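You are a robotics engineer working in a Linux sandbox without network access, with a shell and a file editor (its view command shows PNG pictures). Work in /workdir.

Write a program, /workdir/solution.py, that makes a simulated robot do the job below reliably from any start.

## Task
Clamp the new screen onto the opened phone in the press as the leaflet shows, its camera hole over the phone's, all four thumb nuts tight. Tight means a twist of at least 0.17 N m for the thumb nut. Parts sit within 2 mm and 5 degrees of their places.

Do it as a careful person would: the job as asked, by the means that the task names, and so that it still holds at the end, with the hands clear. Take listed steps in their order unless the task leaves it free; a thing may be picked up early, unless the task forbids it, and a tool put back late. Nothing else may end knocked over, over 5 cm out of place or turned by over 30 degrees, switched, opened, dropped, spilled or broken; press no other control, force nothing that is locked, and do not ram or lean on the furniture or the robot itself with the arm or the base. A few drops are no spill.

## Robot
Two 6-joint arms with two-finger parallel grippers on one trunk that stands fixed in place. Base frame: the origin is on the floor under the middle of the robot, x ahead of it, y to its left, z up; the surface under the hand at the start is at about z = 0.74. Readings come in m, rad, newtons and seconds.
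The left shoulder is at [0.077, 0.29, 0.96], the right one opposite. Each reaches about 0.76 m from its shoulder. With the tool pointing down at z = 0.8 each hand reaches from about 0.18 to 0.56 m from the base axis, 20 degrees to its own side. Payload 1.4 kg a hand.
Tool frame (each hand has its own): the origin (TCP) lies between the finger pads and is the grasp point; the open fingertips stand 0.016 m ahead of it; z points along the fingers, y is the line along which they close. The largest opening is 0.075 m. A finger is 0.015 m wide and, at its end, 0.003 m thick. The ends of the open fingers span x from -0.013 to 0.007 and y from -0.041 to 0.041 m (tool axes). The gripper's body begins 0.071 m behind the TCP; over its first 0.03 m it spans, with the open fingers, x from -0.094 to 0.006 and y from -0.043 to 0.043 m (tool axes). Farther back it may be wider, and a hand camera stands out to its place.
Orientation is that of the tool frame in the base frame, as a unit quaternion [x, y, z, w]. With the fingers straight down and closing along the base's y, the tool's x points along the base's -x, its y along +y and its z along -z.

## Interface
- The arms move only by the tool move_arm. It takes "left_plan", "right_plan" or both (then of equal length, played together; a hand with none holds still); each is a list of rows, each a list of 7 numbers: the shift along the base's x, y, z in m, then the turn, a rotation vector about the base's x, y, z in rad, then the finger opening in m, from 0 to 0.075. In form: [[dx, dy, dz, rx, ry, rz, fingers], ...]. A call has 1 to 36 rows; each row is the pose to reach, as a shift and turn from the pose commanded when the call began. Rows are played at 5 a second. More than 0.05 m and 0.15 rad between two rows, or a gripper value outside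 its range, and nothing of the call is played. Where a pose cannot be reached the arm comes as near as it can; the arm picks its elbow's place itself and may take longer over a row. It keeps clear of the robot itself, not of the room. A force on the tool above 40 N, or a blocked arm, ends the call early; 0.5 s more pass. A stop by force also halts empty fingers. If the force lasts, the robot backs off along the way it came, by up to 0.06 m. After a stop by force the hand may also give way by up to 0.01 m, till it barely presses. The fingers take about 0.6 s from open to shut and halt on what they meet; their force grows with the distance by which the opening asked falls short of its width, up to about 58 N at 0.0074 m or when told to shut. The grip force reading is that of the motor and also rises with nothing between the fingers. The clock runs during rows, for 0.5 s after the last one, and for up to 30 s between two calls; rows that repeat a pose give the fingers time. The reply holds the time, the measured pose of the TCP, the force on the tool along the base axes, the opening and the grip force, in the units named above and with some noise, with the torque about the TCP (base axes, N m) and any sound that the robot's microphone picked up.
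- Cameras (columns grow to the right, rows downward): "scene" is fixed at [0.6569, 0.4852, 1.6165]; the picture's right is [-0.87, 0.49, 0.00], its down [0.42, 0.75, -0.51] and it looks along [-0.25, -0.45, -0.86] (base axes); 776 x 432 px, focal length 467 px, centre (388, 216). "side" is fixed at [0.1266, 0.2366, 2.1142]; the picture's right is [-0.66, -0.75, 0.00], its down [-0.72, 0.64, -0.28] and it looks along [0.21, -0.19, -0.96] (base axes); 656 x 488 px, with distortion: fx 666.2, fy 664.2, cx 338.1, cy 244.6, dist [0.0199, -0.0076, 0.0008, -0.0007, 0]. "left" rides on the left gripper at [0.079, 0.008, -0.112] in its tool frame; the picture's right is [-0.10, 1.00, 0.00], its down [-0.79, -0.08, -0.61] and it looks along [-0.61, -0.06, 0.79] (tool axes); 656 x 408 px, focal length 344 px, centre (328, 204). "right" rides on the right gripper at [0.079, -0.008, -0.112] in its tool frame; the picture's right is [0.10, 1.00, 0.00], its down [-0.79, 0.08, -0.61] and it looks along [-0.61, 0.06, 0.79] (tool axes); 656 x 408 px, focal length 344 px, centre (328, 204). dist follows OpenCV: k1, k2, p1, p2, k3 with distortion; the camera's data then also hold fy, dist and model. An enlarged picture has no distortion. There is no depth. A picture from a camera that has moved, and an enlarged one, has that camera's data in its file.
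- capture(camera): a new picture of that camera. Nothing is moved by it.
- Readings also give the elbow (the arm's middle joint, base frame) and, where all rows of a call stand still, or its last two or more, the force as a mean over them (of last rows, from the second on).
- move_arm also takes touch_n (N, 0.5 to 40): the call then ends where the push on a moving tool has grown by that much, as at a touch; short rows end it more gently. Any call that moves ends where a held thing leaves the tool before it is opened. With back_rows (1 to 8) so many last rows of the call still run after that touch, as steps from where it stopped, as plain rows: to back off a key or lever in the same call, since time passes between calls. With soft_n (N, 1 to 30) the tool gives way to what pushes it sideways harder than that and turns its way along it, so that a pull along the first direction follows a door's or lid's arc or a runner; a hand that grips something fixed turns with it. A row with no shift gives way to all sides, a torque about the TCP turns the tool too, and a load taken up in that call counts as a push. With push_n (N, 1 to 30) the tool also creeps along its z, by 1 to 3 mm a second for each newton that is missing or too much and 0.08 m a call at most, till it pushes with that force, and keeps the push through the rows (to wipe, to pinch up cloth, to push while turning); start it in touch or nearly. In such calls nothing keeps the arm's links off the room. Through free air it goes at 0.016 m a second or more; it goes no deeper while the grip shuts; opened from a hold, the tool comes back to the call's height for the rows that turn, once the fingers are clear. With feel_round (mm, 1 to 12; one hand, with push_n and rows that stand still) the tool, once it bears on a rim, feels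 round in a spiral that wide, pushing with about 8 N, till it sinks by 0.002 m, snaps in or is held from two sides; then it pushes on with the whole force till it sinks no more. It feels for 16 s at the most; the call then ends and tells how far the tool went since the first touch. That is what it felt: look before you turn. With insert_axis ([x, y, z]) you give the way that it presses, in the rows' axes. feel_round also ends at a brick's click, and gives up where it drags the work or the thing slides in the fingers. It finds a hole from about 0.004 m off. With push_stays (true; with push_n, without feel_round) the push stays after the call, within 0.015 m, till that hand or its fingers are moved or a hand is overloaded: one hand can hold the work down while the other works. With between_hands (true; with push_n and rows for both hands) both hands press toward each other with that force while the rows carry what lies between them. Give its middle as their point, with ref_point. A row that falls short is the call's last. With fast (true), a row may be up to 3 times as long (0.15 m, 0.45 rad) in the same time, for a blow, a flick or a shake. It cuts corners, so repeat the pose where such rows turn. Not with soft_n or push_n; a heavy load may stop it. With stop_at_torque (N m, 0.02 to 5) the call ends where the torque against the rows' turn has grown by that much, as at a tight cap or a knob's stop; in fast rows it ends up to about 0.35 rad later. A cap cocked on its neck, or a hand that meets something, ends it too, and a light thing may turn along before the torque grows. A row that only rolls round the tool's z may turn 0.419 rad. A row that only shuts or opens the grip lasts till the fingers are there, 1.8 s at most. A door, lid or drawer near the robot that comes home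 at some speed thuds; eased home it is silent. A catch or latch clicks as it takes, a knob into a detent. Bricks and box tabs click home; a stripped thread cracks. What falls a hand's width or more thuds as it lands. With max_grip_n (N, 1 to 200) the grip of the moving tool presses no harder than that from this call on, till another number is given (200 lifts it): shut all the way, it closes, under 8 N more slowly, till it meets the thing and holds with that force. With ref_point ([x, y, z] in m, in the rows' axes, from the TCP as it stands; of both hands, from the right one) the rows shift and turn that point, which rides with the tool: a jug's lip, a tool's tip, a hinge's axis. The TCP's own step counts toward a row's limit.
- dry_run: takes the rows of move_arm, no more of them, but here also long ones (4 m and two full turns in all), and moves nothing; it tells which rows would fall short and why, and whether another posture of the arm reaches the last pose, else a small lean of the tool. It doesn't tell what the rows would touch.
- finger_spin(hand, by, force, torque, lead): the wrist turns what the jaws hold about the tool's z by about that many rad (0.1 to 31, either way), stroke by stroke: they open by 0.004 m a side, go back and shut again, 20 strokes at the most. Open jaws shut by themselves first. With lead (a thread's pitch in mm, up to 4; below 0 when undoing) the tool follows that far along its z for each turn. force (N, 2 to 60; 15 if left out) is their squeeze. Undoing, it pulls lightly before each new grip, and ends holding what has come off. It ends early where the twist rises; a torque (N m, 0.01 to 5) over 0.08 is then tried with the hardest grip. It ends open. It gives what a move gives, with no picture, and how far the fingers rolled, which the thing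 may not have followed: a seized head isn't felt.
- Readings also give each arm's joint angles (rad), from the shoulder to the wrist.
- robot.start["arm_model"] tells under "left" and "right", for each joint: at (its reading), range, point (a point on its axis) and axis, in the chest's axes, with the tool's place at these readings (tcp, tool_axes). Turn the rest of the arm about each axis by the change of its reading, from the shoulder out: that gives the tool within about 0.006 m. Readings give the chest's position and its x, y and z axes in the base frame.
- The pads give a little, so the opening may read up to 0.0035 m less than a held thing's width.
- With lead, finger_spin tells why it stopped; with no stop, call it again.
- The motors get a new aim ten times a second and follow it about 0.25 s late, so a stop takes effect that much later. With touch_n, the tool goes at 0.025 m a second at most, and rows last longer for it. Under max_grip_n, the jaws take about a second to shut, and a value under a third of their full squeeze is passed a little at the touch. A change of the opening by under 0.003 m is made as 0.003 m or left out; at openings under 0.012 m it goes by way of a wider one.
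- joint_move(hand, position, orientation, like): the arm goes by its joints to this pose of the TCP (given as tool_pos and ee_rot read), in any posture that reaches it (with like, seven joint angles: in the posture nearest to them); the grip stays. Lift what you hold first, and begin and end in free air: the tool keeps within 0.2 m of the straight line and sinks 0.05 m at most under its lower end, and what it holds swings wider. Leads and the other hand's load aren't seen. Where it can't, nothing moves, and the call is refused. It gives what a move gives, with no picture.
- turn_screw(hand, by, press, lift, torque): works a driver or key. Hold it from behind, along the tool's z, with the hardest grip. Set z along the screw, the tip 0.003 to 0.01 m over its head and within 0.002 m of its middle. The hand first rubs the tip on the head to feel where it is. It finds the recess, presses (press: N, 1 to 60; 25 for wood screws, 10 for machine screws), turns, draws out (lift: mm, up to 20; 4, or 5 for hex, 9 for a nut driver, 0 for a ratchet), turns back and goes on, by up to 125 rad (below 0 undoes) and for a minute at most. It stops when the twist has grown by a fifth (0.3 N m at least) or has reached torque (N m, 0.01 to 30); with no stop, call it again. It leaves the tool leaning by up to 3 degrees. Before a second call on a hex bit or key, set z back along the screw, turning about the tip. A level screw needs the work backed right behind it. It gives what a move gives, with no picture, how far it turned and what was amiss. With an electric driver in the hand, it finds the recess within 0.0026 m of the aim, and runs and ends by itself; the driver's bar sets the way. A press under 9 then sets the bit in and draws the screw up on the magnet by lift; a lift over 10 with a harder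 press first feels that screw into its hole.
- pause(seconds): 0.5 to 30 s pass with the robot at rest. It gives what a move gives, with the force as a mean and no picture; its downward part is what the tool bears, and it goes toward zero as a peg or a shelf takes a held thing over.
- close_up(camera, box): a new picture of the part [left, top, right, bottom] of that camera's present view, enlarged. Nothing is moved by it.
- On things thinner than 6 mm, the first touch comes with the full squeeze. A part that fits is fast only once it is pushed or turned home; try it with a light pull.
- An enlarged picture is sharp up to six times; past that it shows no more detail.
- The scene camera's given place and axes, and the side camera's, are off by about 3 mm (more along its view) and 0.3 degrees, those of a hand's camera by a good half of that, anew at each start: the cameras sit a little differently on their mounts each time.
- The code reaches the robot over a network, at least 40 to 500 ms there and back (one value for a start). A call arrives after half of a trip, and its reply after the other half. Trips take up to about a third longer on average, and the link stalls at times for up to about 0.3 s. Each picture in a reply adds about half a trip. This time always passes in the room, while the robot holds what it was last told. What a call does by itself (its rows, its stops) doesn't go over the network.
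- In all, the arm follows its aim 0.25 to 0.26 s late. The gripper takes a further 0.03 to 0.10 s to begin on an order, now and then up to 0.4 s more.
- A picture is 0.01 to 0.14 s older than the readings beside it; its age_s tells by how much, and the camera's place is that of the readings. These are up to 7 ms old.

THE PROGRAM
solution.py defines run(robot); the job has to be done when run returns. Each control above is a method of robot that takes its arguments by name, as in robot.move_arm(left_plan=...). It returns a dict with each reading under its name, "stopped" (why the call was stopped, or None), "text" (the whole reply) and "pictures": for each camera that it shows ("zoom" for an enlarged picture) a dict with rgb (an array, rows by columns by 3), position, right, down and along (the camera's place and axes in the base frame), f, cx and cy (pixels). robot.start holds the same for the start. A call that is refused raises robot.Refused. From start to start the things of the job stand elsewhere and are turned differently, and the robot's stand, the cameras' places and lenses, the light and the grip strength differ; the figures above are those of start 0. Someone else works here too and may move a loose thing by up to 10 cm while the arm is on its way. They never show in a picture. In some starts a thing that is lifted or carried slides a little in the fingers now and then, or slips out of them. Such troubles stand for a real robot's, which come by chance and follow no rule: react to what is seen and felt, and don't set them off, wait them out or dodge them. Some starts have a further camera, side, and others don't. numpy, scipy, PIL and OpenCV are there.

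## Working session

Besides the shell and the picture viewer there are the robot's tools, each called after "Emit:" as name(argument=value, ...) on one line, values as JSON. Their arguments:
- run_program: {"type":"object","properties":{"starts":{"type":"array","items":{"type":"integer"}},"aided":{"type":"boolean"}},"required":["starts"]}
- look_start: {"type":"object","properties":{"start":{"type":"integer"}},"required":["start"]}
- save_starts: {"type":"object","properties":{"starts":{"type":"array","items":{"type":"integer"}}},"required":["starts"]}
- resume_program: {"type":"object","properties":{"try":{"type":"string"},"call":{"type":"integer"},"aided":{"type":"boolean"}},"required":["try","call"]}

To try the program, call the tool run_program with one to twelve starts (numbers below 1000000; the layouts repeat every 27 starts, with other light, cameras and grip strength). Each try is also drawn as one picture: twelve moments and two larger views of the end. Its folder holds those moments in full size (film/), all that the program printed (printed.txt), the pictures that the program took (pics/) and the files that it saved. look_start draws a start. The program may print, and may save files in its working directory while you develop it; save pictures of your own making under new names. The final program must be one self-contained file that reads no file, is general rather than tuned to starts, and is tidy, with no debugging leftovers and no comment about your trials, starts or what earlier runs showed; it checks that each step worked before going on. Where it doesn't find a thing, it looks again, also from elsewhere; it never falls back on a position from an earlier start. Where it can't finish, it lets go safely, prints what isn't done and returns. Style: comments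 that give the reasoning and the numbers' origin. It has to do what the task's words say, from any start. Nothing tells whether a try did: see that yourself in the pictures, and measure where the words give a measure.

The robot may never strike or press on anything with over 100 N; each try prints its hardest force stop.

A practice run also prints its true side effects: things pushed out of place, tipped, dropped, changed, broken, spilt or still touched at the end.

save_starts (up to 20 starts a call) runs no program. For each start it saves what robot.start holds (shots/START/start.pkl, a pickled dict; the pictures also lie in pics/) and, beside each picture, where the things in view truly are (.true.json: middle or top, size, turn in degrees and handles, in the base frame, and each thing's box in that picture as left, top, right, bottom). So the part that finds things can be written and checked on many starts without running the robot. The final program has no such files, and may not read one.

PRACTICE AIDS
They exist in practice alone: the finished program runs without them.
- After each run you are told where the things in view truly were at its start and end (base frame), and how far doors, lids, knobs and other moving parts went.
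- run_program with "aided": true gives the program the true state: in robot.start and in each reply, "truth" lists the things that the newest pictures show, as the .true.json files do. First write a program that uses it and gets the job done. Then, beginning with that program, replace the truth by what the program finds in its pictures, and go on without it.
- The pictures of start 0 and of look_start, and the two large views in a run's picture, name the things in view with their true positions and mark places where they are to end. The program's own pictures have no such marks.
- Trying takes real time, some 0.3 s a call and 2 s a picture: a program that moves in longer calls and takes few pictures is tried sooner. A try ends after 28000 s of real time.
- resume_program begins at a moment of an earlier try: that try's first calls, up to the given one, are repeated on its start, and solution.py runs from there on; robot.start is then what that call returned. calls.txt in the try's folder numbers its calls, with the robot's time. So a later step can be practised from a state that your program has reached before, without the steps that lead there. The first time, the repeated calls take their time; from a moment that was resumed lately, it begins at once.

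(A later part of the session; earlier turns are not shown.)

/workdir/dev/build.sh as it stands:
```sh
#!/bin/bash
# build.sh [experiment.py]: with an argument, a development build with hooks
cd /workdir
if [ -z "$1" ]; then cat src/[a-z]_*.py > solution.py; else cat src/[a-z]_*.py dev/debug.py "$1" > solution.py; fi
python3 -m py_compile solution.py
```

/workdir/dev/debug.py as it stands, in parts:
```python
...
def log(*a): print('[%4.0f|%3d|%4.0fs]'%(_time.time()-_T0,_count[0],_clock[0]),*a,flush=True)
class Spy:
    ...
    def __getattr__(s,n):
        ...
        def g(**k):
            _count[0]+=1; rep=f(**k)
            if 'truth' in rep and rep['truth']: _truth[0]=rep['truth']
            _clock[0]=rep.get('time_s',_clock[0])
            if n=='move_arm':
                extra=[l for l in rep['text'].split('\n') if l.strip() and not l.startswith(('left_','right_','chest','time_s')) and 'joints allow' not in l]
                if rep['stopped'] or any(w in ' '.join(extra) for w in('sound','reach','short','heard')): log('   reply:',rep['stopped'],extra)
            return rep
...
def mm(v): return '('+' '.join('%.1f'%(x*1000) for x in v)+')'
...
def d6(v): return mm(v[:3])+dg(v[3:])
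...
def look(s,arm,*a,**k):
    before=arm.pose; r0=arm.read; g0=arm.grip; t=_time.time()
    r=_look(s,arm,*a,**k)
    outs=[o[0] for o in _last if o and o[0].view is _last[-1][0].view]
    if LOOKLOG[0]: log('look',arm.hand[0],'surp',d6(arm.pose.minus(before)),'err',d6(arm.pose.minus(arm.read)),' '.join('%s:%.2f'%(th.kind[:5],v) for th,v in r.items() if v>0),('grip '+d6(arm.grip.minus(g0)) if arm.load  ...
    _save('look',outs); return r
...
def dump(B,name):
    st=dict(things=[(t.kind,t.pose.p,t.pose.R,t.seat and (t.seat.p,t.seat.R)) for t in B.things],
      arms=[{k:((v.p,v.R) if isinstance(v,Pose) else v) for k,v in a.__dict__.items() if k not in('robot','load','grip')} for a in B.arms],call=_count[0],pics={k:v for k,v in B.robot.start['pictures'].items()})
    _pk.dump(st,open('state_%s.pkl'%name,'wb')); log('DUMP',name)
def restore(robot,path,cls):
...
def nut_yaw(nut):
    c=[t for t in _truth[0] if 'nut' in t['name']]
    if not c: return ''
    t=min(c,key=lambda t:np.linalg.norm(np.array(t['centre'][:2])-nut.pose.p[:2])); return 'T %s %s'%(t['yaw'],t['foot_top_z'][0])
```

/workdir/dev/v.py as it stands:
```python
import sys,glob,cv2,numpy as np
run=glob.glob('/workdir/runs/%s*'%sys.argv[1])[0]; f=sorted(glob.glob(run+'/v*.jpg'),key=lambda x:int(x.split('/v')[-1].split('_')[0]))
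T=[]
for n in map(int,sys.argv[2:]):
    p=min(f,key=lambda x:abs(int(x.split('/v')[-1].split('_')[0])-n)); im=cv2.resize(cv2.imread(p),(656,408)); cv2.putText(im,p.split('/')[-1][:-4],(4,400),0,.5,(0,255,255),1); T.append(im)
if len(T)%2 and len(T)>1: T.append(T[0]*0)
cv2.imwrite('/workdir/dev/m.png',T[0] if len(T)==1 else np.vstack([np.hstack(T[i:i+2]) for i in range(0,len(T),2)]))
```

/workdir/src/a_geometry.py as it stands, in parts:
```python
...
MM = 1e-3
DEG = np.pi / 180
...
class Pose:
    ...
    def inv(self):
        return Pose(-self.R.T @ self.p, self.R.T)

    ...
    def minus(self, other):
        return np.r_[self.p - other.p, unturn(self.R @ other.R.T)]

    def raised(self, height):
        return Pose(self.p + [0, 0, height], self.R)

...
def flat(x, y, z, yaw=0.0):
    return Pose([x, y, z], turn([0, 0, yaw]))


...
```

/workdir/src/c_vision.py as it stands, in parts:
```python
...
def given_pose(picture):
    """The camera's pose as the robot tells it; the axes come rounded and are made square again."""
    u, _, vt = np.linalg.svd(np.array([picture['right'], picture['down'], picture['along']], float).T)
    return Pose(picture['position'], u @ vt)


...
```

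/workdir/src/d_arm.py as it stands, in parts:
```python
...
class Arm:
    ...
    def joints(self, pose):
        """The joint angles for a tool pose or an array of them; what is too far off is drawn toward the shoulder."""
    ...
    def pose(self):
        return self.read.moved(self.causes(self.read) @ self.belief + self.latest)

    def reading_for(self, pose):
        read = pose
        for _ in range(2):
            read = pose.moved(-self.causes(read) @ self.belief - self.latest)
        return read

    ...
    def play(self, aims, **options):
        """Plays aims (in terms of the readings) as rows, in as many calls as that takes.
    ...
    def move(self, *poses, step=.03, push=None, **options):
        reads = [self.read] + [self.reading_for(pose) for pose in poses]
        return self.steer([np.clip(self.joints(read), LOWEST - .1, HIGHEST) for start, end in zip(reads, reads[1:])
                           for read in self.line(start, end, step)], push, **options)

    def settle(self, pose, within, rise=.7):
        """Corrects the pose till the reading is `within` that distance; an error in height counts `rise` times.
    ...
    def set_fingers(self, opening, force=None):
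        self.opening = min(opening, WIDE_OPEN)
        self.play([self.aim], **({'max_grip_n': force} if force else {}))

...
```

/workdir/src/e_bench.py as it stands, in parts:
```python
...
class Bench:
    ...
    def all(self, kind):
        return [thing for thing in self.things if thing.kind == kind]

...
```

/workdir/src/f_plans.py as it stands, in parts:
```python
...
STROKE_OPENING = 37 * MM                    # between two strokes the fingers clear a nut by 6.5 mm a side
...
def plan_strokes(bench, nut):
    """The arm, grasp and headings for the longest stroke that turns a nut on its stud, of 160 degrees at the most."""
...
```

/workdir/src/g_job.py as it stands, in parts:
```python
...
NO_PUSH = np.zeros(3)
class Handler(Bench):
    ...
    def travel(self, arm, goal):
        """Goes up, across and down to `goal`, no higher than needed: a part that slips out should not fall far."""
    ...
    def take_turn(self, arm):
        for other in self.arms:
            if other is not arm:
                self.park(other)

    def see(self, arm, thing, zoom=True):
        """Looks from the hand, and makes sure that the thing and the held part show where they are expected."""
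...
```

```bash
cd /workdir; sed -i "s/            _clock\[0\]=rep.get('time_s',_clock\[0\])/            _clock[0]=rep.get('time_s',_clock[0]); _robot[0]=rep if n=='move_arm' else _robot[0]/" dev/debug.py
cat > dev/x9.py <<'EOF'
def run(robot):
    B=restore(robot,'/workdir/runs/033_start5/state_down.pkl',Handler); LOOKLOG[0]=True
    try:
      for i,nut in enumerate(B.all('nut')):
        arm,grasp,H=plan_strokes(B,nut); log(arm.hand,H[[0,-1]]/DEG)
        tool=lambda h: flat(*nut.seat.p,h)@grasp
        B.take_turn(arm); arm.opening=STROKE_OPENING
        mid=np.median(H); a,b=mid+36*DEG,mid-36*DEG
        if i==1:
            for h in (H[-1],mid,H[0]): B.travel(arm,tool(h).raised(.03)); B.see(arm,nut)
            arm.move(tool(H[0]),step=.006); B.see(arm,nut)
            arm.opening=0
            for h0,h1 in ((H[0],mid),(mid,H[-1])):
                arm.move(*[tool(h) for h in np.linspace(h0,h1,9)[1:]],step=.15,push=NO_PUSH,max_grip_n=15)
                log('miss',d6(arm.pose.minus(tool(h1))),arm.force,(arm.joints(arm.read)-arm.joints(arm.reading_for(tool(h1))))*1000,arm.joints(arm.read)*10,arm.sag*1000); B.see(arm,nut); log('miss',d6(arm.pose.minus(tool(h1))))
            arm.set_fingers(STROKE_OPENING); log('miss',d6(arm.pose.minus(tool(h1)))); B.see(arm,nut)
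        B.travel(arm,tool(a).raised(.03)); B.see(arm,nut); LOOKLOG[0]=i==0
        arm.move(tool(a),step=.006); B.see(arm,nut); arm.settle(tool(a),1.5*MM,rise=1)
        for stroke in range(6):
            arm.opening=0
            whole=arm.move(*[tool(h) for h in np.linspace(a,b,19)[1:]],step=.15,push=NO_PUSH,max_grip_n=35,stop_at_torque=.12)
            h=(arm.pose@grasp.inv()).yaw
            log('stroke',whole,'%.0f'%((a-h)/DEG),_robot[0][arm.hand+'_grip_force'],arm.torque*100,nut_yaw(nut),_robot[0]['stopped'])
            if not whole:
                for k in range(12):
                    h-=5*DEG
                    arm.move(tool(h),push=NO_PUSH); log('  step',d6(arm.pose.minus(tool(h))),mm([arm.width]),_robot[0][arm.hand+'_grip_force'],arm.torque*100,nut_yaw(nut))
                    if arm.torque[2]>.3: break
                arm.set_fingers(STROKE_OPENING); log('  opened',nut_yaw(nut))
                if k<11: break
            arm.opening=STROKE_OPENING
            arm.move(*[tool(x) for x in np.linspace(h,a,9)[1:]],step=.15)
        arm.move(arm.pose.raised(.025),step=.006)
        log('all',[(t['yaw'],t['foot_top_z'][0]) for t in _truth[0] if 'nut' in t['name']])
      dump(B,'tight')
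    except Trouble as e: log('TROUBLE',e)
EOF
dev/build.sh dev/x9.py; python3 dev/v.py 033 442 565 392 446
```

```text
(no output)
```

Emit:
resume_program(try="033_start5", call=545, aided=true)

```text
start 5: the program ran to its end; ended at 1246 s after 118 calls; force stops 0; side effects: none; picture: runs/034_start5/film.png
truly, at the start (base frame, m): red press pad middle [0.564, -0.246, 0.748], turned -93.0 degrees; gold opened phone middle [0.57, 0.196, 0.748], turned -89.0 degrees; white-rimmed screen middle [0.612, 0.316, 0.752], turned -69.0 degrees; clear press plate middle [0.569, -0.139, 0.762], turned -93.0 degrees; thumb nut middle [0.468, -0.091, 0.751], turned -93.0 degrees; thumb nut middle [0.465, -0.143, 0.751], turned -93.0 degrees; thumb nut middle [0.462, -0.195, 0.751], turned -93.0 degrees; thumb nut middle [0.46, -0.247, 0.751], turned -93.0 degrees; screen press bed middle [0.56, 0.04, 0.769], turned -90.0 degrees; blue parts tray middle [0.543, -0.173, 0.745], turned -93.0 degrees; blue parts tray middle [0.569, 0.242, 0.745], turned -89.0 degrees
truly, at the end (base frame, m): red press pad middle [0.559, 0.039, 0.758], turned -90.0 degrees; gold opened phone middle [0.56, 0.039, 0.766], turned -90.0 degrees; white-rimmed screen middle [0.559, 0.04, 0.772], turned -90.0 degrees; clear press plate middle [0.559, 0.04, 0.792], turned -90.0 degrees; thumb nut middle [0.518, 0.09, 0.793], turned 128.0 degrees; thumb nut middle [0.517, -0.01, 0.793], turned -32.0 degrees; thumb nut middle [0.602, 0.09, 0.793], turned 154.0 degrees; thumb nut middle [0.601, -0.01, 0.793], turned -31.0 degrees; screen press bed middle [0.56, 0.04, 0.769], turned -90.0 degrees; blue parts tray middle [0.569, 0.242, 0.745], turned -89.0 degrees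; blue parts tray middle [0.543, -0.173, 0.745], turned -93.0 degrees; screen press leaflet middle [0.844, -0.008, 0.873], turned -89.0 degrees
d pose is now the measured one ['stopped in row 15 (right hand): the torque grew by the amount asked; the commanded pose is now the measured one']
[ 906|630|1160s] stroke False 47 33.7 [17. -5. -2.] T 7.0 0.786 stopped in row 15 (right hand): the torque grew by the amount asked; the commanded pose is now the measured one
[ 908|631|1161s]   step (0.6 0.4 -2.2)(0.2 -0.4 0.3) (22.4) 33.6 [-5. -2.  8.] T 3.0 0.786
[ 910|632|1162s]   step (0.6 0.0 -2.3)(0.1 -0.5 0.6) (22.4) 33.2 [  2. -16.  13.] T -2.0 0.786
[ 911|633|1163s]   step (0.7 -0.3 -2.8)(-0.0 -0.4 0.3) (22.4) 33.3 [ 16. -24.  18.] T -8.0 0.786
[ 913|634|1164s]   step (0.7 -0.8 -3.1)(-0.0 -0.2 0.3) (22.4) 32.9 [  5. -19.  14.] T -13.0 0.786
[ 915|635|1164s]   step (0.3 -1.2 -3.3)(-0.1 0.0 -0.0) (22.4) 33.2 [ 12. -26.  17.] T -18.0 0.786
[ 916|636|1165s]   step (-0.0 -1.8 -3.8)(-0.0 0.0 0.7) (22.4) 33.9 [ -1. -21.  28.] T -22.0 0.786
[ 918|637|1166s]   step (-0.4 -2.1 -4.1)(0.0 0.2 0.4) (22.4) 33.5 [12.  1. 11.] T -28.0 0.786
[ 920|638|1167s]   step (9.3 5.0 13.7)(1.4 -3.3 0.9) (22.4) 33.6 [-12.  14.  35.] T -32.0 0.786
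[ 922|639|1168s]   opened T -32.0 0.786
[ 923|640|1171s] all [(102.0, 0.787), (-32.0, 0.786), (154.0, 0.786), (-32.0, 0.786)]
[ 924|640|1171s] left [  56. -104.]
[ 945|649|1195s] stroke True 72 34.4 [11.  6.  4.] T 31.0 0.786 None
[ 959|651|1206s] stroke True 72 33.7 [ -5. -11.   1.] T -43.0 0.786 None
[ 973|653|1218s] stroke True 72 33.4 [-8.  8. -1.] T -114.0 0.786 None
[ 986|655|1230s] stroke True 72 33.5 [-16.   4.   6.] T 173.0 0.786 None
[ 996|657|1239s]    reply: stopped in row 11 (left hand): the torque grew by the amount asked; the commanded pose is now the measured one ['stopped in row 11 (left hand): the torque grew by the amount asked; the commanded pose is now the measured one']
[ 996|657|1239s] stroke False 32 33.5 [-2.  1. -4.] T 141.0 0.786 stopped in row 11 (left hand): the torque grew by the amount asked; the commanded pose is now the measured one
[ 998|658|1240s]   step (0.1 -0.4 -0.4)(-0.5 -0.1 1.1) (22.4) 33.2 [20.  4. 14.] T 139.0 0.786
[ 999|659|1241s]   step (0.6 -0.7 -0.1)(-0.4 -0.2 1.5) (22.4) 32.9 [ 7.  0. 25.] T 135.0 0.786
[1001|660|1242s]   step (0.7 -1.3 0.4)(-0.5 -0.3 1.6) (22.4) 32.7 [ 7. -3. 23.] T 132.0 0.786
[1002|661|1243s]   step (0.4 -1.8 0.0)(-0.6 -0.3 1.8) (22.4) 32.8 [ 1.  7. 31.] T 128.0 0.786
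[1004|662|1244s]   opened T 128.0 0.786
[1005|663|1246s] all [(128.0, 0.786), (-32.0, 0.786), (154.0, 0.786), (-31.0, 0.786)]
[1005|663|1246s] DUMP tight
```

View /workdir/dev/m.png

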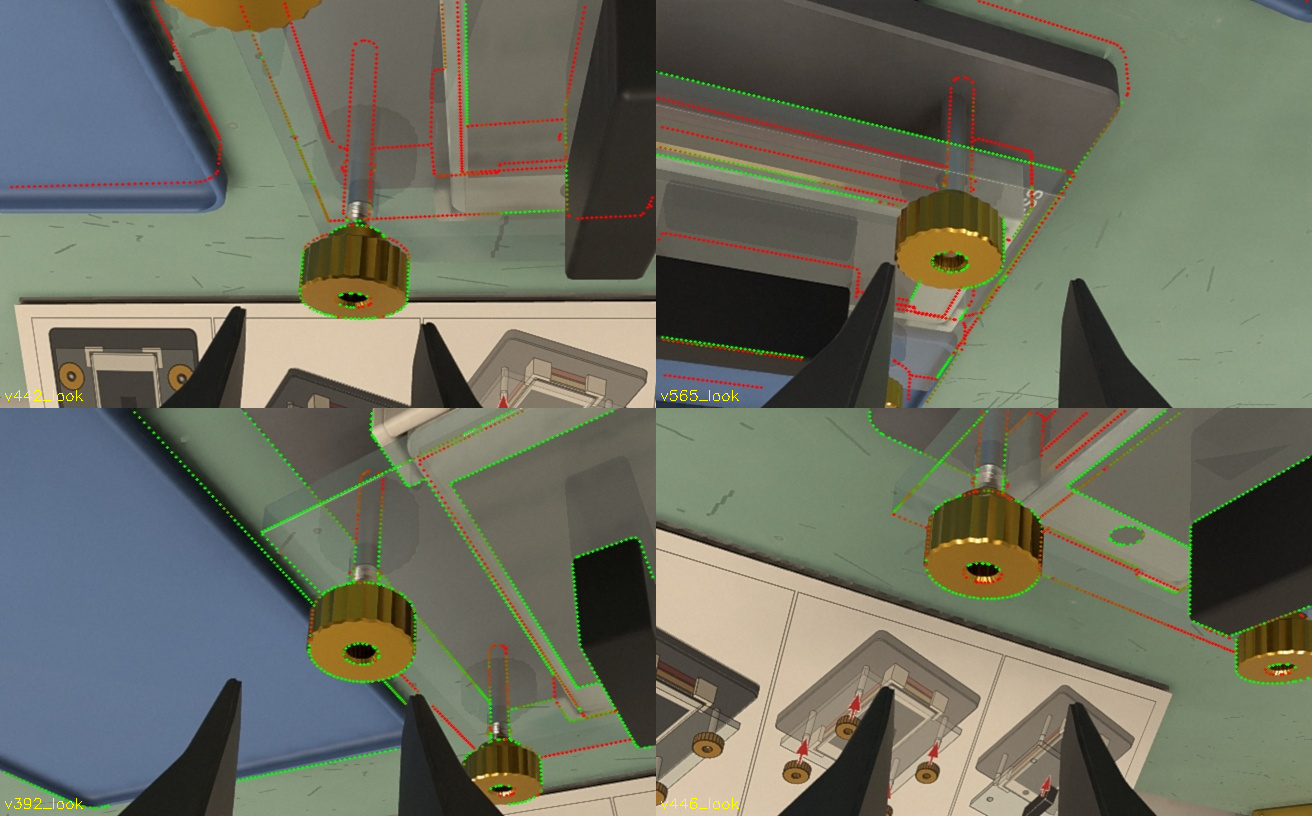

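```bash
cd /workdir; grep -v "reply:" runs/034_start5/printed.txt | cut -c1-220 | head -64
```

```text
[ 680|545|   0s] left [ 32. -72.]
[ 683|548| 992s] look l surp (-0.6 -0.4 0.3)(-0.2 0.2 -0.1) err (-7.9 -5.3 0.6)(-0.2 -1.2 0.4) bed:0.26 phone:0.46 scree:0.74 plate:0.57 nut:0.51  1.1s
[ 685|550| 995s] look l surp (-0.4 1.1 -1.8)(0.1 0.0 -0.2) err (-8.4 -4.2 -1.2)(-0.1 -1.2 0.2) bed:0.22 phone:0.34 scree:0.70 plate:0.68 nut:0.50 nut:0.51  1.1s
[ 704|553|1005s] stroke True 71 32.2 [-1.  9.  7.] T 48.0 0.786 None
[ 720|555|1016s] stroke True 72 34.1 [ -8. -10.   2.] T -23.0 0.786 None
[ 737|557|1027s] stroke True 72 34.1 [5. 2. 6.] T -97.0 0.786 None
[ 757|559|1041s] stroke True 72 32.7 [-2.  1. 10.] T -165.0 0.786 None
[ 764|561|1048s] stroke False 3 34.0 [15.  5. -1.] T -168.0 0.786 stopped in row 4 (left hand): the torque grew by the amount asked; the commanded pose is now the measured one
[ 765|562|1048s]   step (0.0 1.0 1.4)(0.0 -0.3 0.6) (22.8) 34.2 [11.  7. 11.] T -172.0 0.786
[ 768|563|1049s]   step (0.1 1.4 0.9)(-0.0 -0.2 0.8) (22.8) 35.0 [11. -8. 18.] T -176.0 0.786
[ 769|564|1050s]   step (0.1 0.8 2.0)(-0.2 -0.0 1.3) (22.8) 34.2 [ 1. 12. 22.] T 179.0 0.786
[ 771|565|1051s]   step (0.1 0.6 1.8)(-0.3 0.1 1.1) (22.8) 34.7 [-3.  1. 21.] T 174.0 0.786
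[ 772|566|1052s]   step (0.3 0.5 1.3)(-0.5 0.2 1.3) (22.8) 33.9 [ 0.  7. 15.] T 174.0 0.786
[ 774|567|1053s]   step (0.5 0.2 1.2)(-0.3 0.2 1.0) (22.4) 32.2 [ 8.  4. 10.] T 174.0 0.786
[ 775|568|1054s]   step (0.9 0.1 1.1)(-0.7 -0.1 1.6) (22.4) 30.9 [-4. -2. 15.] T 174.0 0.786
[ 777|569|1055s]   step (0.7 -0.0 1.3)(-0.8 -0.0 1.8) (22.4) 31.3 [-9.  4. 19.] T 172.0 0.786
[ 779|570|1056s]   step (0.5 0.0 1.8)(-0.8 0.1 1.7) (22.4) 31.7 [-10.   9.  22.] T 168.0 0.786
[ 781|571|1057s]   step (0.5 0.0 1.6)(-0.9 0.1 1.9) (22.4) 32.5 [-8. 11. 23.] T 164.0 0.786
[ 783|572|1058s]   step (0.5 0.1 2.1)(-0.7 0.6 2.0) (22.4) 33.0 [-2.  8. 20.] T 162.0 0.786
[ 785|573|1059s]   step (0.3 0.6 1.9)(-0.7 0.4 2.1) (22.8) 34.0 [-3.  9. 31.] T 162.0 0.786
[ 787|574|1060s]   opened T 162.0 0.786
[ 791|576|1065s] stroke False 1 34.5 [ -7. -15.  -2.] T 162.0 0.786 stopped in row 4 (left hand): the torque grew by the amount asked; the commanded pose is now the measured one
[ 792|577|1065s]   step (1.4 1.1 1.6)(0.1 -0.3 1.6) (22.8) 34.8 [-10.  -3.  22.] T 162.0 0.786
[ 794|578|1066s]   step (1.2 1.0 1.3)(-0.2 -0.4 1.9) (22.8) 34.0 [-7. -2. 15.] T 161.0 0.786
[ 796|579|1067s]   step (1.7 0.6 1.8)(-0.3 -0.3 0.9) (22.4) 32.4 [-2.  0.  6.] T 161.0 0.786
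[ 797|580|1068s]   step (1.6 0.3 1.9)(-0.2 -0.5 1.5) (22.4) 31.4 [ 1. -5. 15.] T 161.0 0.786
[ 799|581|1069s]   step (1.7 -0.2 2.2)(-0.5 -0.6 2.1) (22.4) 32.0 [-3.  2. 29.] T 161.0 0.786
[ 801|582|1070s]   step (1.3 -0.1 1.4)(-0.4 -0.4 2.0) (22.8) 33.5 [-5.  1. 28.] T 161.0 0.786
[ 803|583|1071s]   step (1.6 -0.5 1.1)(-0.5 -0.2 1.9) (22.8) 34.5 [-5.  6. 24.] T 160.0 0.786
[ 805|584|1072s]   step (2.1 -0.6 1.8)(-0.8 -0.5 1.7) (22.8) 34.0 [-4.  5. 16.] T 160.0 0.786
[ 807|585|1073s]   step (1.9 -0.8 1.7)(-0.5 -0.6 1.0) (22.8) 33.4 [-9.  1. 21.] T 160.0 0.786
[ 808|586|1074s]   step (1.4 -0.7 2.0)(-0.5 -0.3 1.3) (22.4) 31.2 [-5.  0. 21.] T 160.0 0.786
[ 810|587|1075s]   step (1.2 -0.5 2.0)(-0.6 -0.2 2.0) (22.4) 31.6 [-4.  4. 22.] T 160.0 0.786
[ 812|588|1076s]   step (0.4 -0.1 2.1)(-0.4 -0.1 2.2) (22.4) 32.2 [-10.  13.  28.] T 159.0 0.786
[ 813|589|1077s]   opened T 159.0 0.786
[ 816|591|1081s] all [(103.0, 0.787), (105.0, 0.786), (159.0, 0.786), (127.0, 0.786)]
[ 816|591|1081s] right [104. -40.]
[ 824|594|1093s] look r surp (-1.4 -1.8 -2.9)(-0.1 0.3 0.2) err (-14.1 -15.1 -13.1)(-5.2 3.2 3.3) bed:0.43 parts:0.56 scree:0.65 plate:0.66 nut:0.66 nut:0.52  1.4s
[ 827|596|1096s] look r surp (1.2 0.5 1.7)(-0.0 -0.2 0.1) err (-5.0 -9.9 -7.3)(-4.5 0.6 2.6) bed:0.51 parts:0.49 phone:0.05 scree:0.59 phone:0.03 pad:0.29 plate:0.57 nut:0.39 nut:0.47 nut:0.55 nut:0.65  1.4s
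[ 830|598|1100s] look r surp (-0.8 -0.2 -0.4)(0.2 0.1 -0.1) err (-5.9 -7.6 -6.0)(-2.9 -0.1 3.0) bed:0.45 phone:0.29 scree:0.44 phone:0.00 plate:0.74 nut:0.46 nut:0.51 nut:0.63  1.2s
[ 832|600|1102s] look r surp (0.2 -0.1 -0.0)(0.0 0.1 -0.1) err (-5.5 -7.7 -6.1)(-2.9 0.0 2.9) bed:0.47 phone:0.40 scree:0.36 phone:0.02 plate:0.65 nut:0.23 nut:0.69 nut:0.59  1.2s
[ 841|601|1108s] miss (-1.2 0.0 -2.4)(0.0 0.3 0.1) [ 1.3  0.2 -1. ] [-0.1  3.3  2.6 -1.4  4.3  0.5] [ 5.6  8.5 13.4  4.1  0.3 -0.6] [  3.3  -0.4 -11.5   8.4  -1.3  -2.8]
[ 843|602|1108s] look r surp (0.6 -0.5 -0.3)(-0.2 -0.1 0.2) err (-4.8 -10.0 -7.9)(-4.4 0.7 2.7) bed:0.49 parts:0.64 phone:0.23 scree:0.55 phone:0.06 pad:0.33 plate:0.62 nut:0.63 nut:0.46 nut:0.60  1.7s
[ 843|602|1108s] miss (-0.6 -0.4 -2.7)(-0.1 0.2 0.4)
[ 851|603|1112s] miss (-4.0 -3.9 -9.5)(-1.2 1.1 0.4) [-0.3 -3.2 -3.9] [-0.2 10.  16.  -1.3 -3.6  9.2] [  6.4  11.6   7.1  11.1  -4.5 -13.7] [  3.3  -0.4 -11.5   8.4  -1.3  -2.8]
[ 852|604|1112s] look r surp (4.4 3.7 7.0)(0.7 -0.8 -0.1) err (-7.9 -11.1 -4.5)(-4.5 2.1 3.2) bed:0.43 parts:0.37 scree:0.57 plate:0.74 nut:0.70 nut:0.51  1.3s
[ 852|604|1112s] miss (0.4 -0.3 -2.5)(-0.5 0.3 0.3)
[ 854|605|1114s] miss (1.1 0.3 -2.0)(-0.4 0.1 0.4)
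[ 855|606|1114s] look r surp (0.2 0.3 0.9)(0.1 -0.1 -0.2) err (-7.7 -10.8 -3.6)(-4.4 2.0 3.1) bed:0.45 parts:0.40 scree:0.57 plate:0.75 nut:0.62  1.2s
[ 860|609|1121s] look r surp (-0.7 -0.4 -2.8)(-0.2 0.2 0.2) err (-3.9 -8.1 -6.2)(-3.9 0.0 2.8) bed:0.56 phone:0.26 scree:0.56 phone:0.00 pad:0.09 plate:0.67 nut:0.45 nut:0.56 nut:0.52  1.3s
[ 866|614|1128s] stroke False 2 32.5 [  8. -19.  -5.] T -11.0 0.786 stopped in row 4 (right hand): the torque grew by the amount asked; the commanded pose is now the measured one
[ 868|615|1129s]   step (0.2 0.5 0.3)(-0.4 -0.0 1.7) (22.4) 32.4 [  4. -13.  17.] T -14.0 0.786
[ 870|616|1130s]   step (0.0 0.6 -0.1)(-0.3 -0.0 1.8) (22.4) 32.3 [ 7.  1. 26.] T -18.0 0.786
[ 872|617|1131s]   step (-0.2 0.9 0.6)(-0.3 -0.3 1.8) (22.4) 32.0 [ 0. 17. 23.] T -23.0 0.786
[ 874|618|1132s]   step (-0.2 0.8 0.3)(-0.3 -0.0 2.1) (22.4) 32.3 [-8. -3. 18.] T -27.0 0.786
[ 876|619|1133s]   step (-0.1 0.8 0.6)(-0.5 -0.1 2.1) (22.4) 32.1 [ 3. 16. 32.] T -32.0 0.786
[ 877|620|1134s]   opened T -32.0 0.786
[ 878|621|1136s] all [(103.0, 0.787), (-32.0, 0.786), (154.0, 0.786), (127.0, 0.786)]
[ 878|621|1136s] right [ 72. -16.]
[ 893|628|1149s] stroke True 72 34.3 [ 5. -6.  2.] T 56.0 0.786 None
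[ 906|630|1160s] stroke False 47 33.7 [17. -5. -2.] T 7.0 0.786 stopped in row 15 (right hand): the torque grew by the amount asked; the commanded pose is now the measured one
[ 908|631|1161s]   step (0.6 0.4 -2.2)(0.2 -0.4 0.3) (22.4) 33.6 [-5. -2.  8.] T 3.0 0.786
[ 910|632|1162s]   step (0.6 0.0 -2.3)(0.1 -0.5 0.6) (22.4) 33.2 [  2. -16.  13.] T -2.0 0.786
[ 911|633|1163s]   step (0.7 -0.3 -2.8)(-0.0 -0.4 0.3) (22.4) 33.3 [ 16. -24.  18.] T -8.0 0.786
```

```bash
cd /workdir; cat > dev/x9.py <<'EOF'
def run(robot):
    B=restore(robot,'/workdir/runs/033_start5/state_down.pkl',Handler); LOOKLOG[0]=True
    nut=B.all('nut')[1]
    arm,grasp,H=plan_strokes(B,nut); log(arm.hand,H[[0,-1]]/DEG)
    tool=lambda h: flat(*nut.seat.p,h)@grasp
    B.take_turn(arm); arm.opening=STROKE_OPENING
    def chk(tag):
        r0=arm.read; j=np.array(_robot[0][arm.hand+'_joint angles'])
        pic=B.robot.capture(camera=arm.hand)['pictures'][arm.hand]
        log(tag,'pic-read',d6((given_pose(pic)@arm.given_lens.inv()).minus(r0)),'joints',np.round(j*100),np.round(arm.joints(r0)*100),arm.force,pic.get('age_s'))
        B.see(arm,nut,zoom=False)
    B.travel(arm,tool(H[-1]).raised(.03)); chk('arrive')
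    arm.play([arm.aim]*3); chk('waited')
    for dz in (.02,.01,.02,.04,.06,.03):
        arm.move(tool(H[-1]).raised(dz),step=.006); chk('dz %.2f'%dz)
    for h in (H[-4],H[-8],H[-4],H[-1]):
        arm.move(tool(h).raised(.03)); chk('h %.0f'%(h/DEG))
EOF
dev/build.sh dev/x9.py
```

```text
(no output)
```

Emit:
resume_program(try="033_start5", call=545, aided=true)

```text
start 5: the program ran to its end; ended at 1025 s after 38 calls; force stops 0; side effects: none; picture: runs/035_start5/film.png
truly, at the start (base frame, m): red press pad middle [0.564, -0.246, 0.748], turned -93.0 degrees; gold opened phone middle [0.57, 0.196, 0.748], turned -89.0 degrees; white-rimmed screen middle [0.612, 0.316, 0.752], turned -69.0 degrees; clear press plate middle [0.569, -0.139, 0.762], turned -93.0 degrees; thumb nut middle [0.468, -0.091, 0.751], turned -93.0 degrees; thumb nut middle [0.465, -0.143, 0.751], turned -93.0 degrees; thumb nut middle [0.462, -0.195, 0.751], turned -93.0 degrees; thumb nut middle [0.46, -0.247, 0.751], turned -93.0 degrees; screen press bed middle [0.56, 0.04, 0.769], turned -90.0 degrees; blue parts tray middle [0.543, -0.173, 0.745], turned -93.0 degrees; blue parts tray middle [0.569, 0.242, 0.745], turned -89.0 degrees
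truly, at the end (base frame, m): red press pad middle [0.559, 0.039, 0.758], turned -90.0 degrees; gold opened phone middle [0.56, 0.039, 0.766], turned -90.0 degrees; white-rimmed screen middle [0.559, 0.04, 0.772], turned -90.0 degrees; clear press plate middle [0.56, 0.039, 0.792], turned -90.0 degrees; thumb nut middle [0.518, 0.09, 0.794], turned 103.0 degrees; thumb nut middle [0.517, -0.01, 0.794], turned 105.0 degrees; thumb nut middle [0.602, 0.09, 0.794], turned 118.0 degrees; thumb nut middle [0.601, -0.01, 0.794], turned 127.0 degrees; screen press bed middle [0.56, 0.04, 0.769], turned -90.0 degrees; blue parts tray middle [0.543, -0.173, 0.745], turned -93.0 degrees; blue parts tray middle [0.569, 0.242, 0.745], turned -89.0 degrees; screen press leaflet middle [0.844, -0.008, 0.873], turned -89.0 degrees
t:0.57 nut:0.60  1.1s
[  24|564|1010s] dz 0.04 pic-read (-0.1 -1.7 -1.5)(-0.2 0.3 -0.1) joints [ 64. 116.   0.  55. 126. 201. 137.] [  64.  116.   55.  126.  -44. -137.] [-2.6 -4.   0.3] 0.026
[  26|565|1010s] look r surp (-1.1 -0.6 -1.5)(-0.2 0.2 -0.0) err (-10.0 -11.6 -5.7)(-4.7 2.2 3.1) bed:0.38 parts:0.66 scree:0.69 plate:0.55 nut:0.59 nut:0.74 nut:0.63 nut:0.55  1.1s
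[  28|567|1013s] dz 0.06 pic-read (0.5 -1.8 -0.5)(-0.1 0.1 -0.2) joints [ 64. 119.   0.  41. 138. 201. 137.] [  64.  119.   41.  138.  -44. -137.] [ 0.9  0.8 -0.2] 0.051
[  29|568|1013s] look r surp (-2.0 -2.4 -1.0)(-0.0 -0.2 -0.2) err (-12.9 -14.0 -7.1)(-4.7 2.2 2.9) bed:0.34 parts:0.66 scree:0.70 plate:0.50 nut:0.56 nut:0.70 nut:0.66  1.0s
[  31|570|1015s] dz 0.03 pic-read (-0.0 -1.0 -0.5)(0.0 0.1 -0.1) joints [ 64. 120.   0.  52. 126. 201. 137.] [  64.  120.   52.  126.  -44. -137.] [-3.2 -2.5  0.1] 0.046
[  32|571|1015s] look r surp (1.7 1.9 2.0)(0.3 -0.0 0.1) err (-10.3 -11.7 -4.7)(-4.4 2.0 3.1) bed:0.42 parts:0.63 scree:0.70 plate:0.58 nut:0.58 nut:0.75 nut:0.57 nut:0.59  1.0s
[  34|573|1018s] h -16 pic-read (1.9 -1.1 1.4)(0.1 -0.1 -0.2) joints [ 62.  94.   0. 102.  82. 191.  90.] [ 62.  93. 102.  82. -34. -90.] [ 2.1  1.3 -0.1] 0.051
[  35|574|1018s] look r surp (2.7 2.9 4.2)(0.4 -0.2 -0.0) err (-3.8 -8.1 -1.5)(-4.3 0.8 2.6) bed:0.35 parts:0.60 phone:0.36 scree:0.73 plate:0.57 nut:0.62 nut:0.67 nut:0.64 nut:0.69  1.0s
[  37|576|1020s] h 16 pic-read (1.0 -0.4 0.8)(0.0 0.0 -0.2) joints [ 58.  83.   0. 126.  55. 168.  33.] [ 58.  83. 126.  55. -11. -33.] [ 1.3  1.3 -0.8] 0.043
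[  38|577|1020s] look r surp (-3.2 -2.5 -4.6)(-0.6 0.5 0.2) err (-6.2 -9.8 -7.2)(-4.8 0.9 2.6) bed:0.55 parts:0.54 phone:0.36 scree:0.62 phone:0.04 pad:0.02 plate:0.57 nut:0.37 nut:0.61 nut:0.54 nut:0.67  1.0s
[  40|579|1023s] h -16 pic-read (-0.2 0.8 -0.2)(-0.1 -0.0 0.1) joints [ 63.  93.   0. 104.  82. 191.  92.] [ 62.  93. 104.  81. -34. -91.] [-2.1 -1.2 -0.4] 0.045
[  41|580|1023s] look r surp (0.3 -0.0 0.3)(0.1 0.2 -0.0) err (-6.4 -10.5 -5.6)(-4.8 1.5 2.8) bed:0.44 parts:0.63 phone:0.29 scree:0.74 phone:0.16 pad:0.29 plate:0.61 nut:0.56 nut:0.71 nut:0.59 nut:0.70  1.1s
[  44|582|1025s] h -40 pic-read (-0.5 0.8 0.7)(0.0 -0.1 0.1) joints [ 64. 114.   0.  63. 120. 201. 137.] [  64.  114.   62.  120.  -44. -137.] [-3.3 -3.2 -0.5] 0.047
[  45|583|1025s] look r surp (1.7 0.8 2.6)(0.2 -0.6 -0.1) err (-8.2 -10.5 -3.0)(-4.4 1.8 3.0) bed:0.39 parts:0.66 scree:0.70 plate:0.56 nut:0.58 nut:0.74 nut:0.61 nut:0.57  1.1s
```

```bash
cd /workdir; cut -c1-165 runs/035_start5/printed.txt | sed 's/bed:.*//' | head -12
```

```text
[   1|545|   0s] right [104. -40.]
[   8|549|1001s] arrive pic-read (-2.1 -0.3 -1.9)(-0.3 0.3 0.2) joints [ 64. 115.   0.  61. 120. 201. 138.] [  64.  114.   62.  120.  -44. -138.] [-2.8 -2.7 -1. ] 0.
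[   9|550|1001s] look r surp (3.4 2.7 5.3)(0.5 -0.8 0.1) err (-9.1 -10.6 -4.7)(-4.7 2.0 3.2) 
[  10|552|1003s] waited pic-read (-0.9 0.4 0.5)(-0.0 0.0 0.1) joints [ 64. 115.   0.  61. 120. 201. 138.] [  64.  114.   62.  120.  -44. -138.] [-2.9 -1.3  0.2] 0.05
[  12|553|1003s] look r surp (0.4 0.0 0.7)(0.1 -0.1 -0.1) err (-8.7 -10.6 -4.0)(-4.6 1.9 3.1) 
[  14|555|1005s] dz 0.02 pic-read (0.7 -2.0 -0.4)(-0.1 0.1 -0.2) joints [ 64. 115.   0.  67. 117. 201. 137.] [  64.  115.   67.  117.  -44. -137.] [-0.9 -0.3 -0.3] 0
[  15|556|1005s] look r surp (-0.1 -0.1 -1.2)(-0.0 0.1 0.0) err (-8.5 -10.6 -5.0)(-4.6 2.0 3.2) 
[  17|558|1006s] dz 0.01 pic-read (0.3 -2.1 -0.6)(-0.0 0.0 -0.2) joints [ 64. 115.   0.  68. 114. 201. 138.] [  64.  115.   67.  115.  -44. -137.] [0.3 1.2 0.1] 0.02
[  18|559|1006s] look r surp (0.1 -0.6 -0.4)(0.1 0.0 -0.0) err (-8.5 -11.2 -5.6)(-4.5 2.0 3.1) 
[  20|561|1008s] dz 0.02 pic-read (0.1 -0.9 0.9)(0.1 -0.1 -0.0) joints [ 64. 114.   0.  64. 118. 201. 138.] [  64.  114.   64.  118.  -44. -138.] [-1.  -1.1 -0.3] 0.
[  21|562|1008s] look r surp (0.3 0.3 1.6)(0.1 -0.1 -0.0) err (-8.4 -11.0 -4.1)(-4.5 1.9 3.1) 
[  24|564|1010s] dz 0.04 pic-read (-0.1 -1.7 -1.5)(-0.2 0.3 -0.1) joints [ 64. 116.   0.  55. 126. 201. 137.] [  64.  116.   55.  126.  -44. -137.] [-2.6 -4.   0.3] 
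```

```bash
cd /workdir; cat > dev/x9.py <<'EOF'
def run(robot):
    B=restore(robot,'/workdir/runs/033_start5/state_down.pkl',Handler); LOOKLOG[0]=False
    nut=B.all('nut')[1]
    arm,grasp,H=plan_strokes(B,nut); log(arm.hand,H[[0,-1]]/DEG)
    tool=lambda h: flat(*nut.seat.p,h)@grasp
    B.take_turn(arm); arm.opening=STROKE_OPENING
    R=B.robot
    class Fake:
        start=R.start
        def capture(s,**k): return s.rep
    def burst(tag):
        reps=[]; t0=_clock[0]
        for k in range(7):
            reps.append(R.capture(camera=arm.hand))
            if k>=3: _time.sleep(.3)
        F=Fake(); B.robot=F
        for rep in reps:
            F.rep=rep; pic=rep['pictures'][arm.hand]; B.look(arm)
            log(tag,'t',rep.get('time_s',0)-t0,pic.get('age_s'),'pic-read',d6((given_pose(pic)@arm.given_lens.inv()).minus(arm.read)),'err',d6(arm.pose.minus(arm.read)))
        B.robot=R
    B.travel(arm,tool(H[-1]).raised(.03)); burst('arrive')
    arm.move(tool(H[-4]).raised(.03)); burst('back')
    arm.move(tool(H[-8]).raised(.03)); arm.move(tool(H[-4]).raised(.03)); burst('forth')
EOF
dev/build.sh dev/x9.py
```

```text
(no output)
```

Emit:
resume_program(try="033_start5", call=545, aided=true)

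```text
start 5: the program ran to its end; ended at 1017 s after 27 calls; force stops 0; side effects: none; picture: runs/036_start5/film.png
truly, at the start (base frame, m): red press pad middle [0.564, -0.246, 0.748], turned -93.0 degrees; gold opened phone middle [0.57, 0.196, 0.748], turned -89.0 degrees; white-rimmed screen middle [0.612, 0.316, 0.752], turned -69.0 degrees; clear press plate middle [0.569, -0.139, 0.762], turned -93.0 degrees; thumb nut middle [0.468, -0.091, 0.751], turned -93.0 degrees; thumb nut middle [0.465, -0.143, 0.751], turned -93.0 degrees; thumb nut middle [0.462, -0.195, 0.751], turned -93.0 degrees; thumb nut middle [0.46, -0.247, 0.751], turned -93.0 degrees; screen press bed middle [0.56, 0.04, 0.769], turned -90.0 degrees; blue parts tray middle [0.543, -0.173, 0.745], turned -93.0 degrees; blue parts tray middle [0.569, 0.242, 0.745], turned -89.0 degrees
truly, at the end (base frame, m): red press pad middle [0.559, 0.039, 0.758], turned -90.0 degrees; gold opened phone middle [0.56, 0.039, 0.766], turned -90.0 degrees; white-rimmed screen middle [0.559, 0.04, 0.772], turned -90.0 degrees; clear press plate middle [0.56, 0.039, 0.792], turned -90.0 degrees; thumb nut middle [0.518, 0.09, 0.794], turned 103.0 degrees; thumb nut middle [0.517, -0.01, 0.794], turned 105.0 degrees; thumb nut middle [0.602, 0.09, 0.794], turned 118.0 degrees; thumb nut middle [0.601, -0.01, 0.794], turned 127.0 degrees; screen press bed middle [0.56, 0.04, 0.769], turned -90.0 degrees; blue parts tray middle [0.543, -0.173, 0.745], turned -93.0 degrees; blue parts tray middle [0.569, 0.242, 0.745], turned -89.0 degrees; screen press leaflet middle [0.844, -0.008, 0.873], turned -89.0 degrees
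[   1|545|   0s] right [104. -40.]
[  15|555|1001s] arrive t -1000.7 0.028 pic-read (-3.1 -1.3 -3.1)(-0.5 0.6 0.1) err (-14.9 -15.0 -13.4)(-5.8 3.5 3.2)
[  15|555|1001s] arrive t -1000.7 0.042 pic-read (-3.4 -1.4 -3.2)(-0.6 0.7 0.1) err (-12.8 -13.4 -9.6)(-5.4 2.9 3.1)
[  15|555|1001s] arrive t -1000.7 0.021 pic-read (-2.1 -0.1 -0.9)(-0.3 0.3 0.1) err (-10.3 -11.4 -5.3)(-4.8 2.2 3.1)
[  15|555|1001s] arrive t -1000.7 0.035 pic-read (-2.1 -0.1 -0.9)(-0.3 0.3 0.1) err (-10.3 -11.4 -5.2)(-4.8 2.1 3.1)
[  16|555|1001s] arrive t -1000.7 0.048 pic-read (-2.0 -0.1 -0.9)(-0.3 0.3 0.1) err (-10.3 -11.4 -5.2)(-4.8 2.1 3.0)
[  16|555|1001s] arrive t -1000.7 0.037 pic-read (-2.0 -0.1 -0.8)(-0.3 0.3 0.1) err (-10.3 -11.3 -5.2)(-4.8 2.2 3.0)
[  16|555|1001s] arrive t -1000.7 0.05 pic-read (-2.0 0.0 -0.7)(-0.3 0.2 0.1) err (-10.3 -11.3 -5.2)(-4.8 2.1 3.0)
[  25|563|1007s] back t -1006.6 0.051 pic-read (1.1 -1.3 0.7)(0.1 -0.1 -0.2) err (-6.7 -9.8 -5.4)(-4.7 1.4 2.7)
[  26|563|1007s] back t -1006.6 0.041 pic-read (0.8 -1.6 0.1)(0.0 0.0 -0.2) err (-7.4 -10.3 -6.4)(-4.8 1.6 2.7)
[  26|563|1007s] back t -1006.6 0.055 pic-read (0.7 -1.6 0.1)(0.0 0.0 -0.2) err (-7.3 -10.4 -6.4)(-4.8 1.6 2.7)
[  26|563|1007s] back t -1006.6 0.034 pic-read (0.7 -1.6 0.1)(0.0 0.0 -0.2) err (-7.3 -10.4 -6.4)(-4.8 1.6 2.7)
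[  27|563|1007s] back t -1006.6 0.047 pic-read (0.7 -1.6 0.1)(0.0 0.0 -0.2) err (-7.3 -10.4 -6.4)(-4.8 1.6 2.7)
[  27|563|1007s] back t -1006.6 0.051 pic-read (0.7 -1.7 0.1)(0.0 0.0 -0.2) err (-7.4 -10.4 -6.4)(-4.8 1.6 2.7)
[  27|563|1007s] back t -1006.6 0.03 pic-read (0.7 -1.7 0.1)(0.0 0.0 -0.2) err (-7.4 -10.5 -6.4)(-4.8 1.6 2.7)
[  38|572|1015s] forth t -1014.8 0.026 pic-read (-0.3 0.8 -0.2)(-0.1 0.0 0.0) err (-6.4 -10.6 -5.6)(-4.8 1.5 2.7)
[  38|572|1015s] forth t -1014.8 0.04 pic-read (-0.3 0.8 -0.2)(-0.1 0.0 0.0) err (-6.4 -10.6 -5.6)(-4.9 1.5 2.8)
[  38|572|1015s] forth t -1014.8 0.053 pic-read (-0.3 0.8 -0.2)(-0.1 -0.0 0.0) err (-6.4 -10.6 -5.6)(-4.8 1.5 2.7)
[  38|572|1015s] forth t -1014.8 0.033 pic-read (-0.3 0.8 -0.2)(-0.1 -0.0 0.0) err (-6.4 -10.5 -5.6)(-4.9 1.5 2.7)
[  39|572|1015s] forth t -1014.8 0.046 pic-read (-0.3 0.9 -0.2)(-0.1 -0.0 0.1) err (-6.4 -10.5 -5.6)(-4.8 1.5 2.7)
[  39|572|1015s] forth t -1014.8 0.025 pic-read (-0.3 0.9 -0.2)(-0.1 -0.0 0.1) err (-6.4 -10.5 -5.6)(-4.8 1.5 2.7)
[  39|572|1015s] forth t -1014.8 0.049 pic-read (-0.3 1.1 -0.2)(-0.1 -0.0 0.1) err (-6.4 -10.4 -5.5)(-4.9 1.5 2.7)
```

```bash
cd /workdir; cut -c1-165 runs/036_start5/printed.txt | head -9
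```

```text
[   1|545|   0s] right [104. -40.]
[  15|555|1001s] arrive t -1000.7 0.028 pic-read (-3.1 -1.3 -3.1)(-0.5 0.6 0.1) err (-14.9 -15.0 -13.4)(-5.8 3.5 3.2)
[  15|555|1001s] arrive t -1000.7 0.042 pic-read (-3.4 -1.4 -3.2)(-0.6 0.7 0.1) err (-12.8 -13.4 -9.6)(-5.4 2.9 3.1)
[  15|555|1001s] arrive t -1000.7 0.021 pic-read (-2.1 -0.1 -0.9)(-0.3 0.3 0.1) err (-10.3 -11.4 -5.3)(-4.8 2.2 3.1)
[  15|555|1001s] arrive t -1000.7 0.035 pic-read (-2.1 -0.1 -0.9)(-0.3 0.3 0.1) err (-10.3 -11.4 -5.2)(-4.8 2.1 3.1)
[  16|555|1001s] arrive t -1000.7 0.048 pic-read (-2.0 -0.1 -0.9)(-0.3 0.3 0.1) err (-10.3 -11.4 -5.2)(-4.8 2.1 3.0)
[  16|555|1001s] arrive t -1000.7 0.037 pic-read (-2.0 -0.1 -0.8)(-0.3 0.3 0.1) err (-10.3 -11.3 -5.2)(-4.8 2.2 3.0)
[  16|555|1001s] arrive t -1000.7 0.05 pic-read (-2.0 0.0 -0.7)(-0.3 0.2 0.1) err (-10.3 -11.3 -5.2)(-4.8 2.1 3.0)
[  25|563|1007s] back t -1006.6 0.051 pic-read (1.1 -1.3 0.7)(0.1 -0.1 -0.2) err (-6.7 -9.8 -5.4)(-4.7 1.4 2.7)
```

```bash
cd /workdir; sed -n 346,357p runs/033_start5/calls.txt; sed -n 401,408p runs/033_start5/calls.txt; nproc; ls -la --time-style=full-iso runs/014_start*/printed.txt runs/015_start*/printed.txt runs/020*/printed.txt runs/025*/printed.txt; tail -qn1 runs/025*/printed.txt | cut -c1-60;  tail -qn1 runs/014*/printed.txt | cut -c1-60
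```

```text
346 442.3 s move_arm
347 445.1 s move_arm
348 448.7 s move_arm
349 451.6 s move_arm
350 455.3 s move_arm
351 457.9 s move_arm
352 461.5 s move_arm
353 464.4 s move_arm
354 468.0 s move_arm
355 471.3 s move_arm
356 475.0 s move_arm
357 477.8 s move_arm
401 597.0 s move_arm
402 600.3 s move_arm
403 604.6 s move_arm
404 607.9 s move_arm
405 612.1 s move_arm
406 615.3 s move_arm
407 619.5 s move_arm
408 622.8 s move_arm
2
-rw-r--r-- 1 agent agent 591 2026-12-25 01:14:40.791486828 +0000 runs/014_start10/printed.txt
-rw-r--r-- 1 agent agent 591 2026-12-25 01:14:40.547486816 +0000 runs/014_start13/printed.txt
-rw-r--r-- 1 agent agent 591 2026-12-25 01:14:41.855486879 +0000 runs/014_start2/printed.txt
-rw-r--r-- 1 agent agent 591 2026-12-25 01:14:42.299486900 +0000 runs/014_start5/printed.txt
-rw-r--r-- 1 agent agent 523 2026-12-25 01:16:38.191492440 +0000 runs/015_start13/printed.txt
-rw-r--r-- 1 agent agent 517 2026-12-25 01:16:48.803492948 +0000 runs/015_start2/printed.txt
-rw-r--r-- 1 agent agent 517 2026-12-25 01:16:42.019492623 +0000 runs/015_start5/printed.txt
-rw-r--r-- 1 agent agent   0 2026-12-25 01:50:41.895468787 +0000 runs/020_start0/printed.txt
-rw-r--r-- 1 agent agent   0 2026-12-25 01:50:45.086490042 +0000 runs/020_start7/printed.txt
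-rw-r--r-- 1 agent agent 201 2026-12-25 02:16:38.943664579 +0000 runs/025_start0/printed.txt
-rw-r--r-- 1 agent agent 134 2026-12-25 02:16:39.875664624 +0000 runs/025_start7/printed.txt
[  27| 20|  21s] calibrate right True (-1.7 -0.5 0.4)(-0.0 -
[  27| 20|  19s] calibrate right True (-1.3 1.4 2.1)(0.0 0.0
KeyError: 'left_tool_pos'
KeyError: 'left_tool_pos'
KeyError: 'left_tool_pos'
KeyError: 'left_tool_pos'
```

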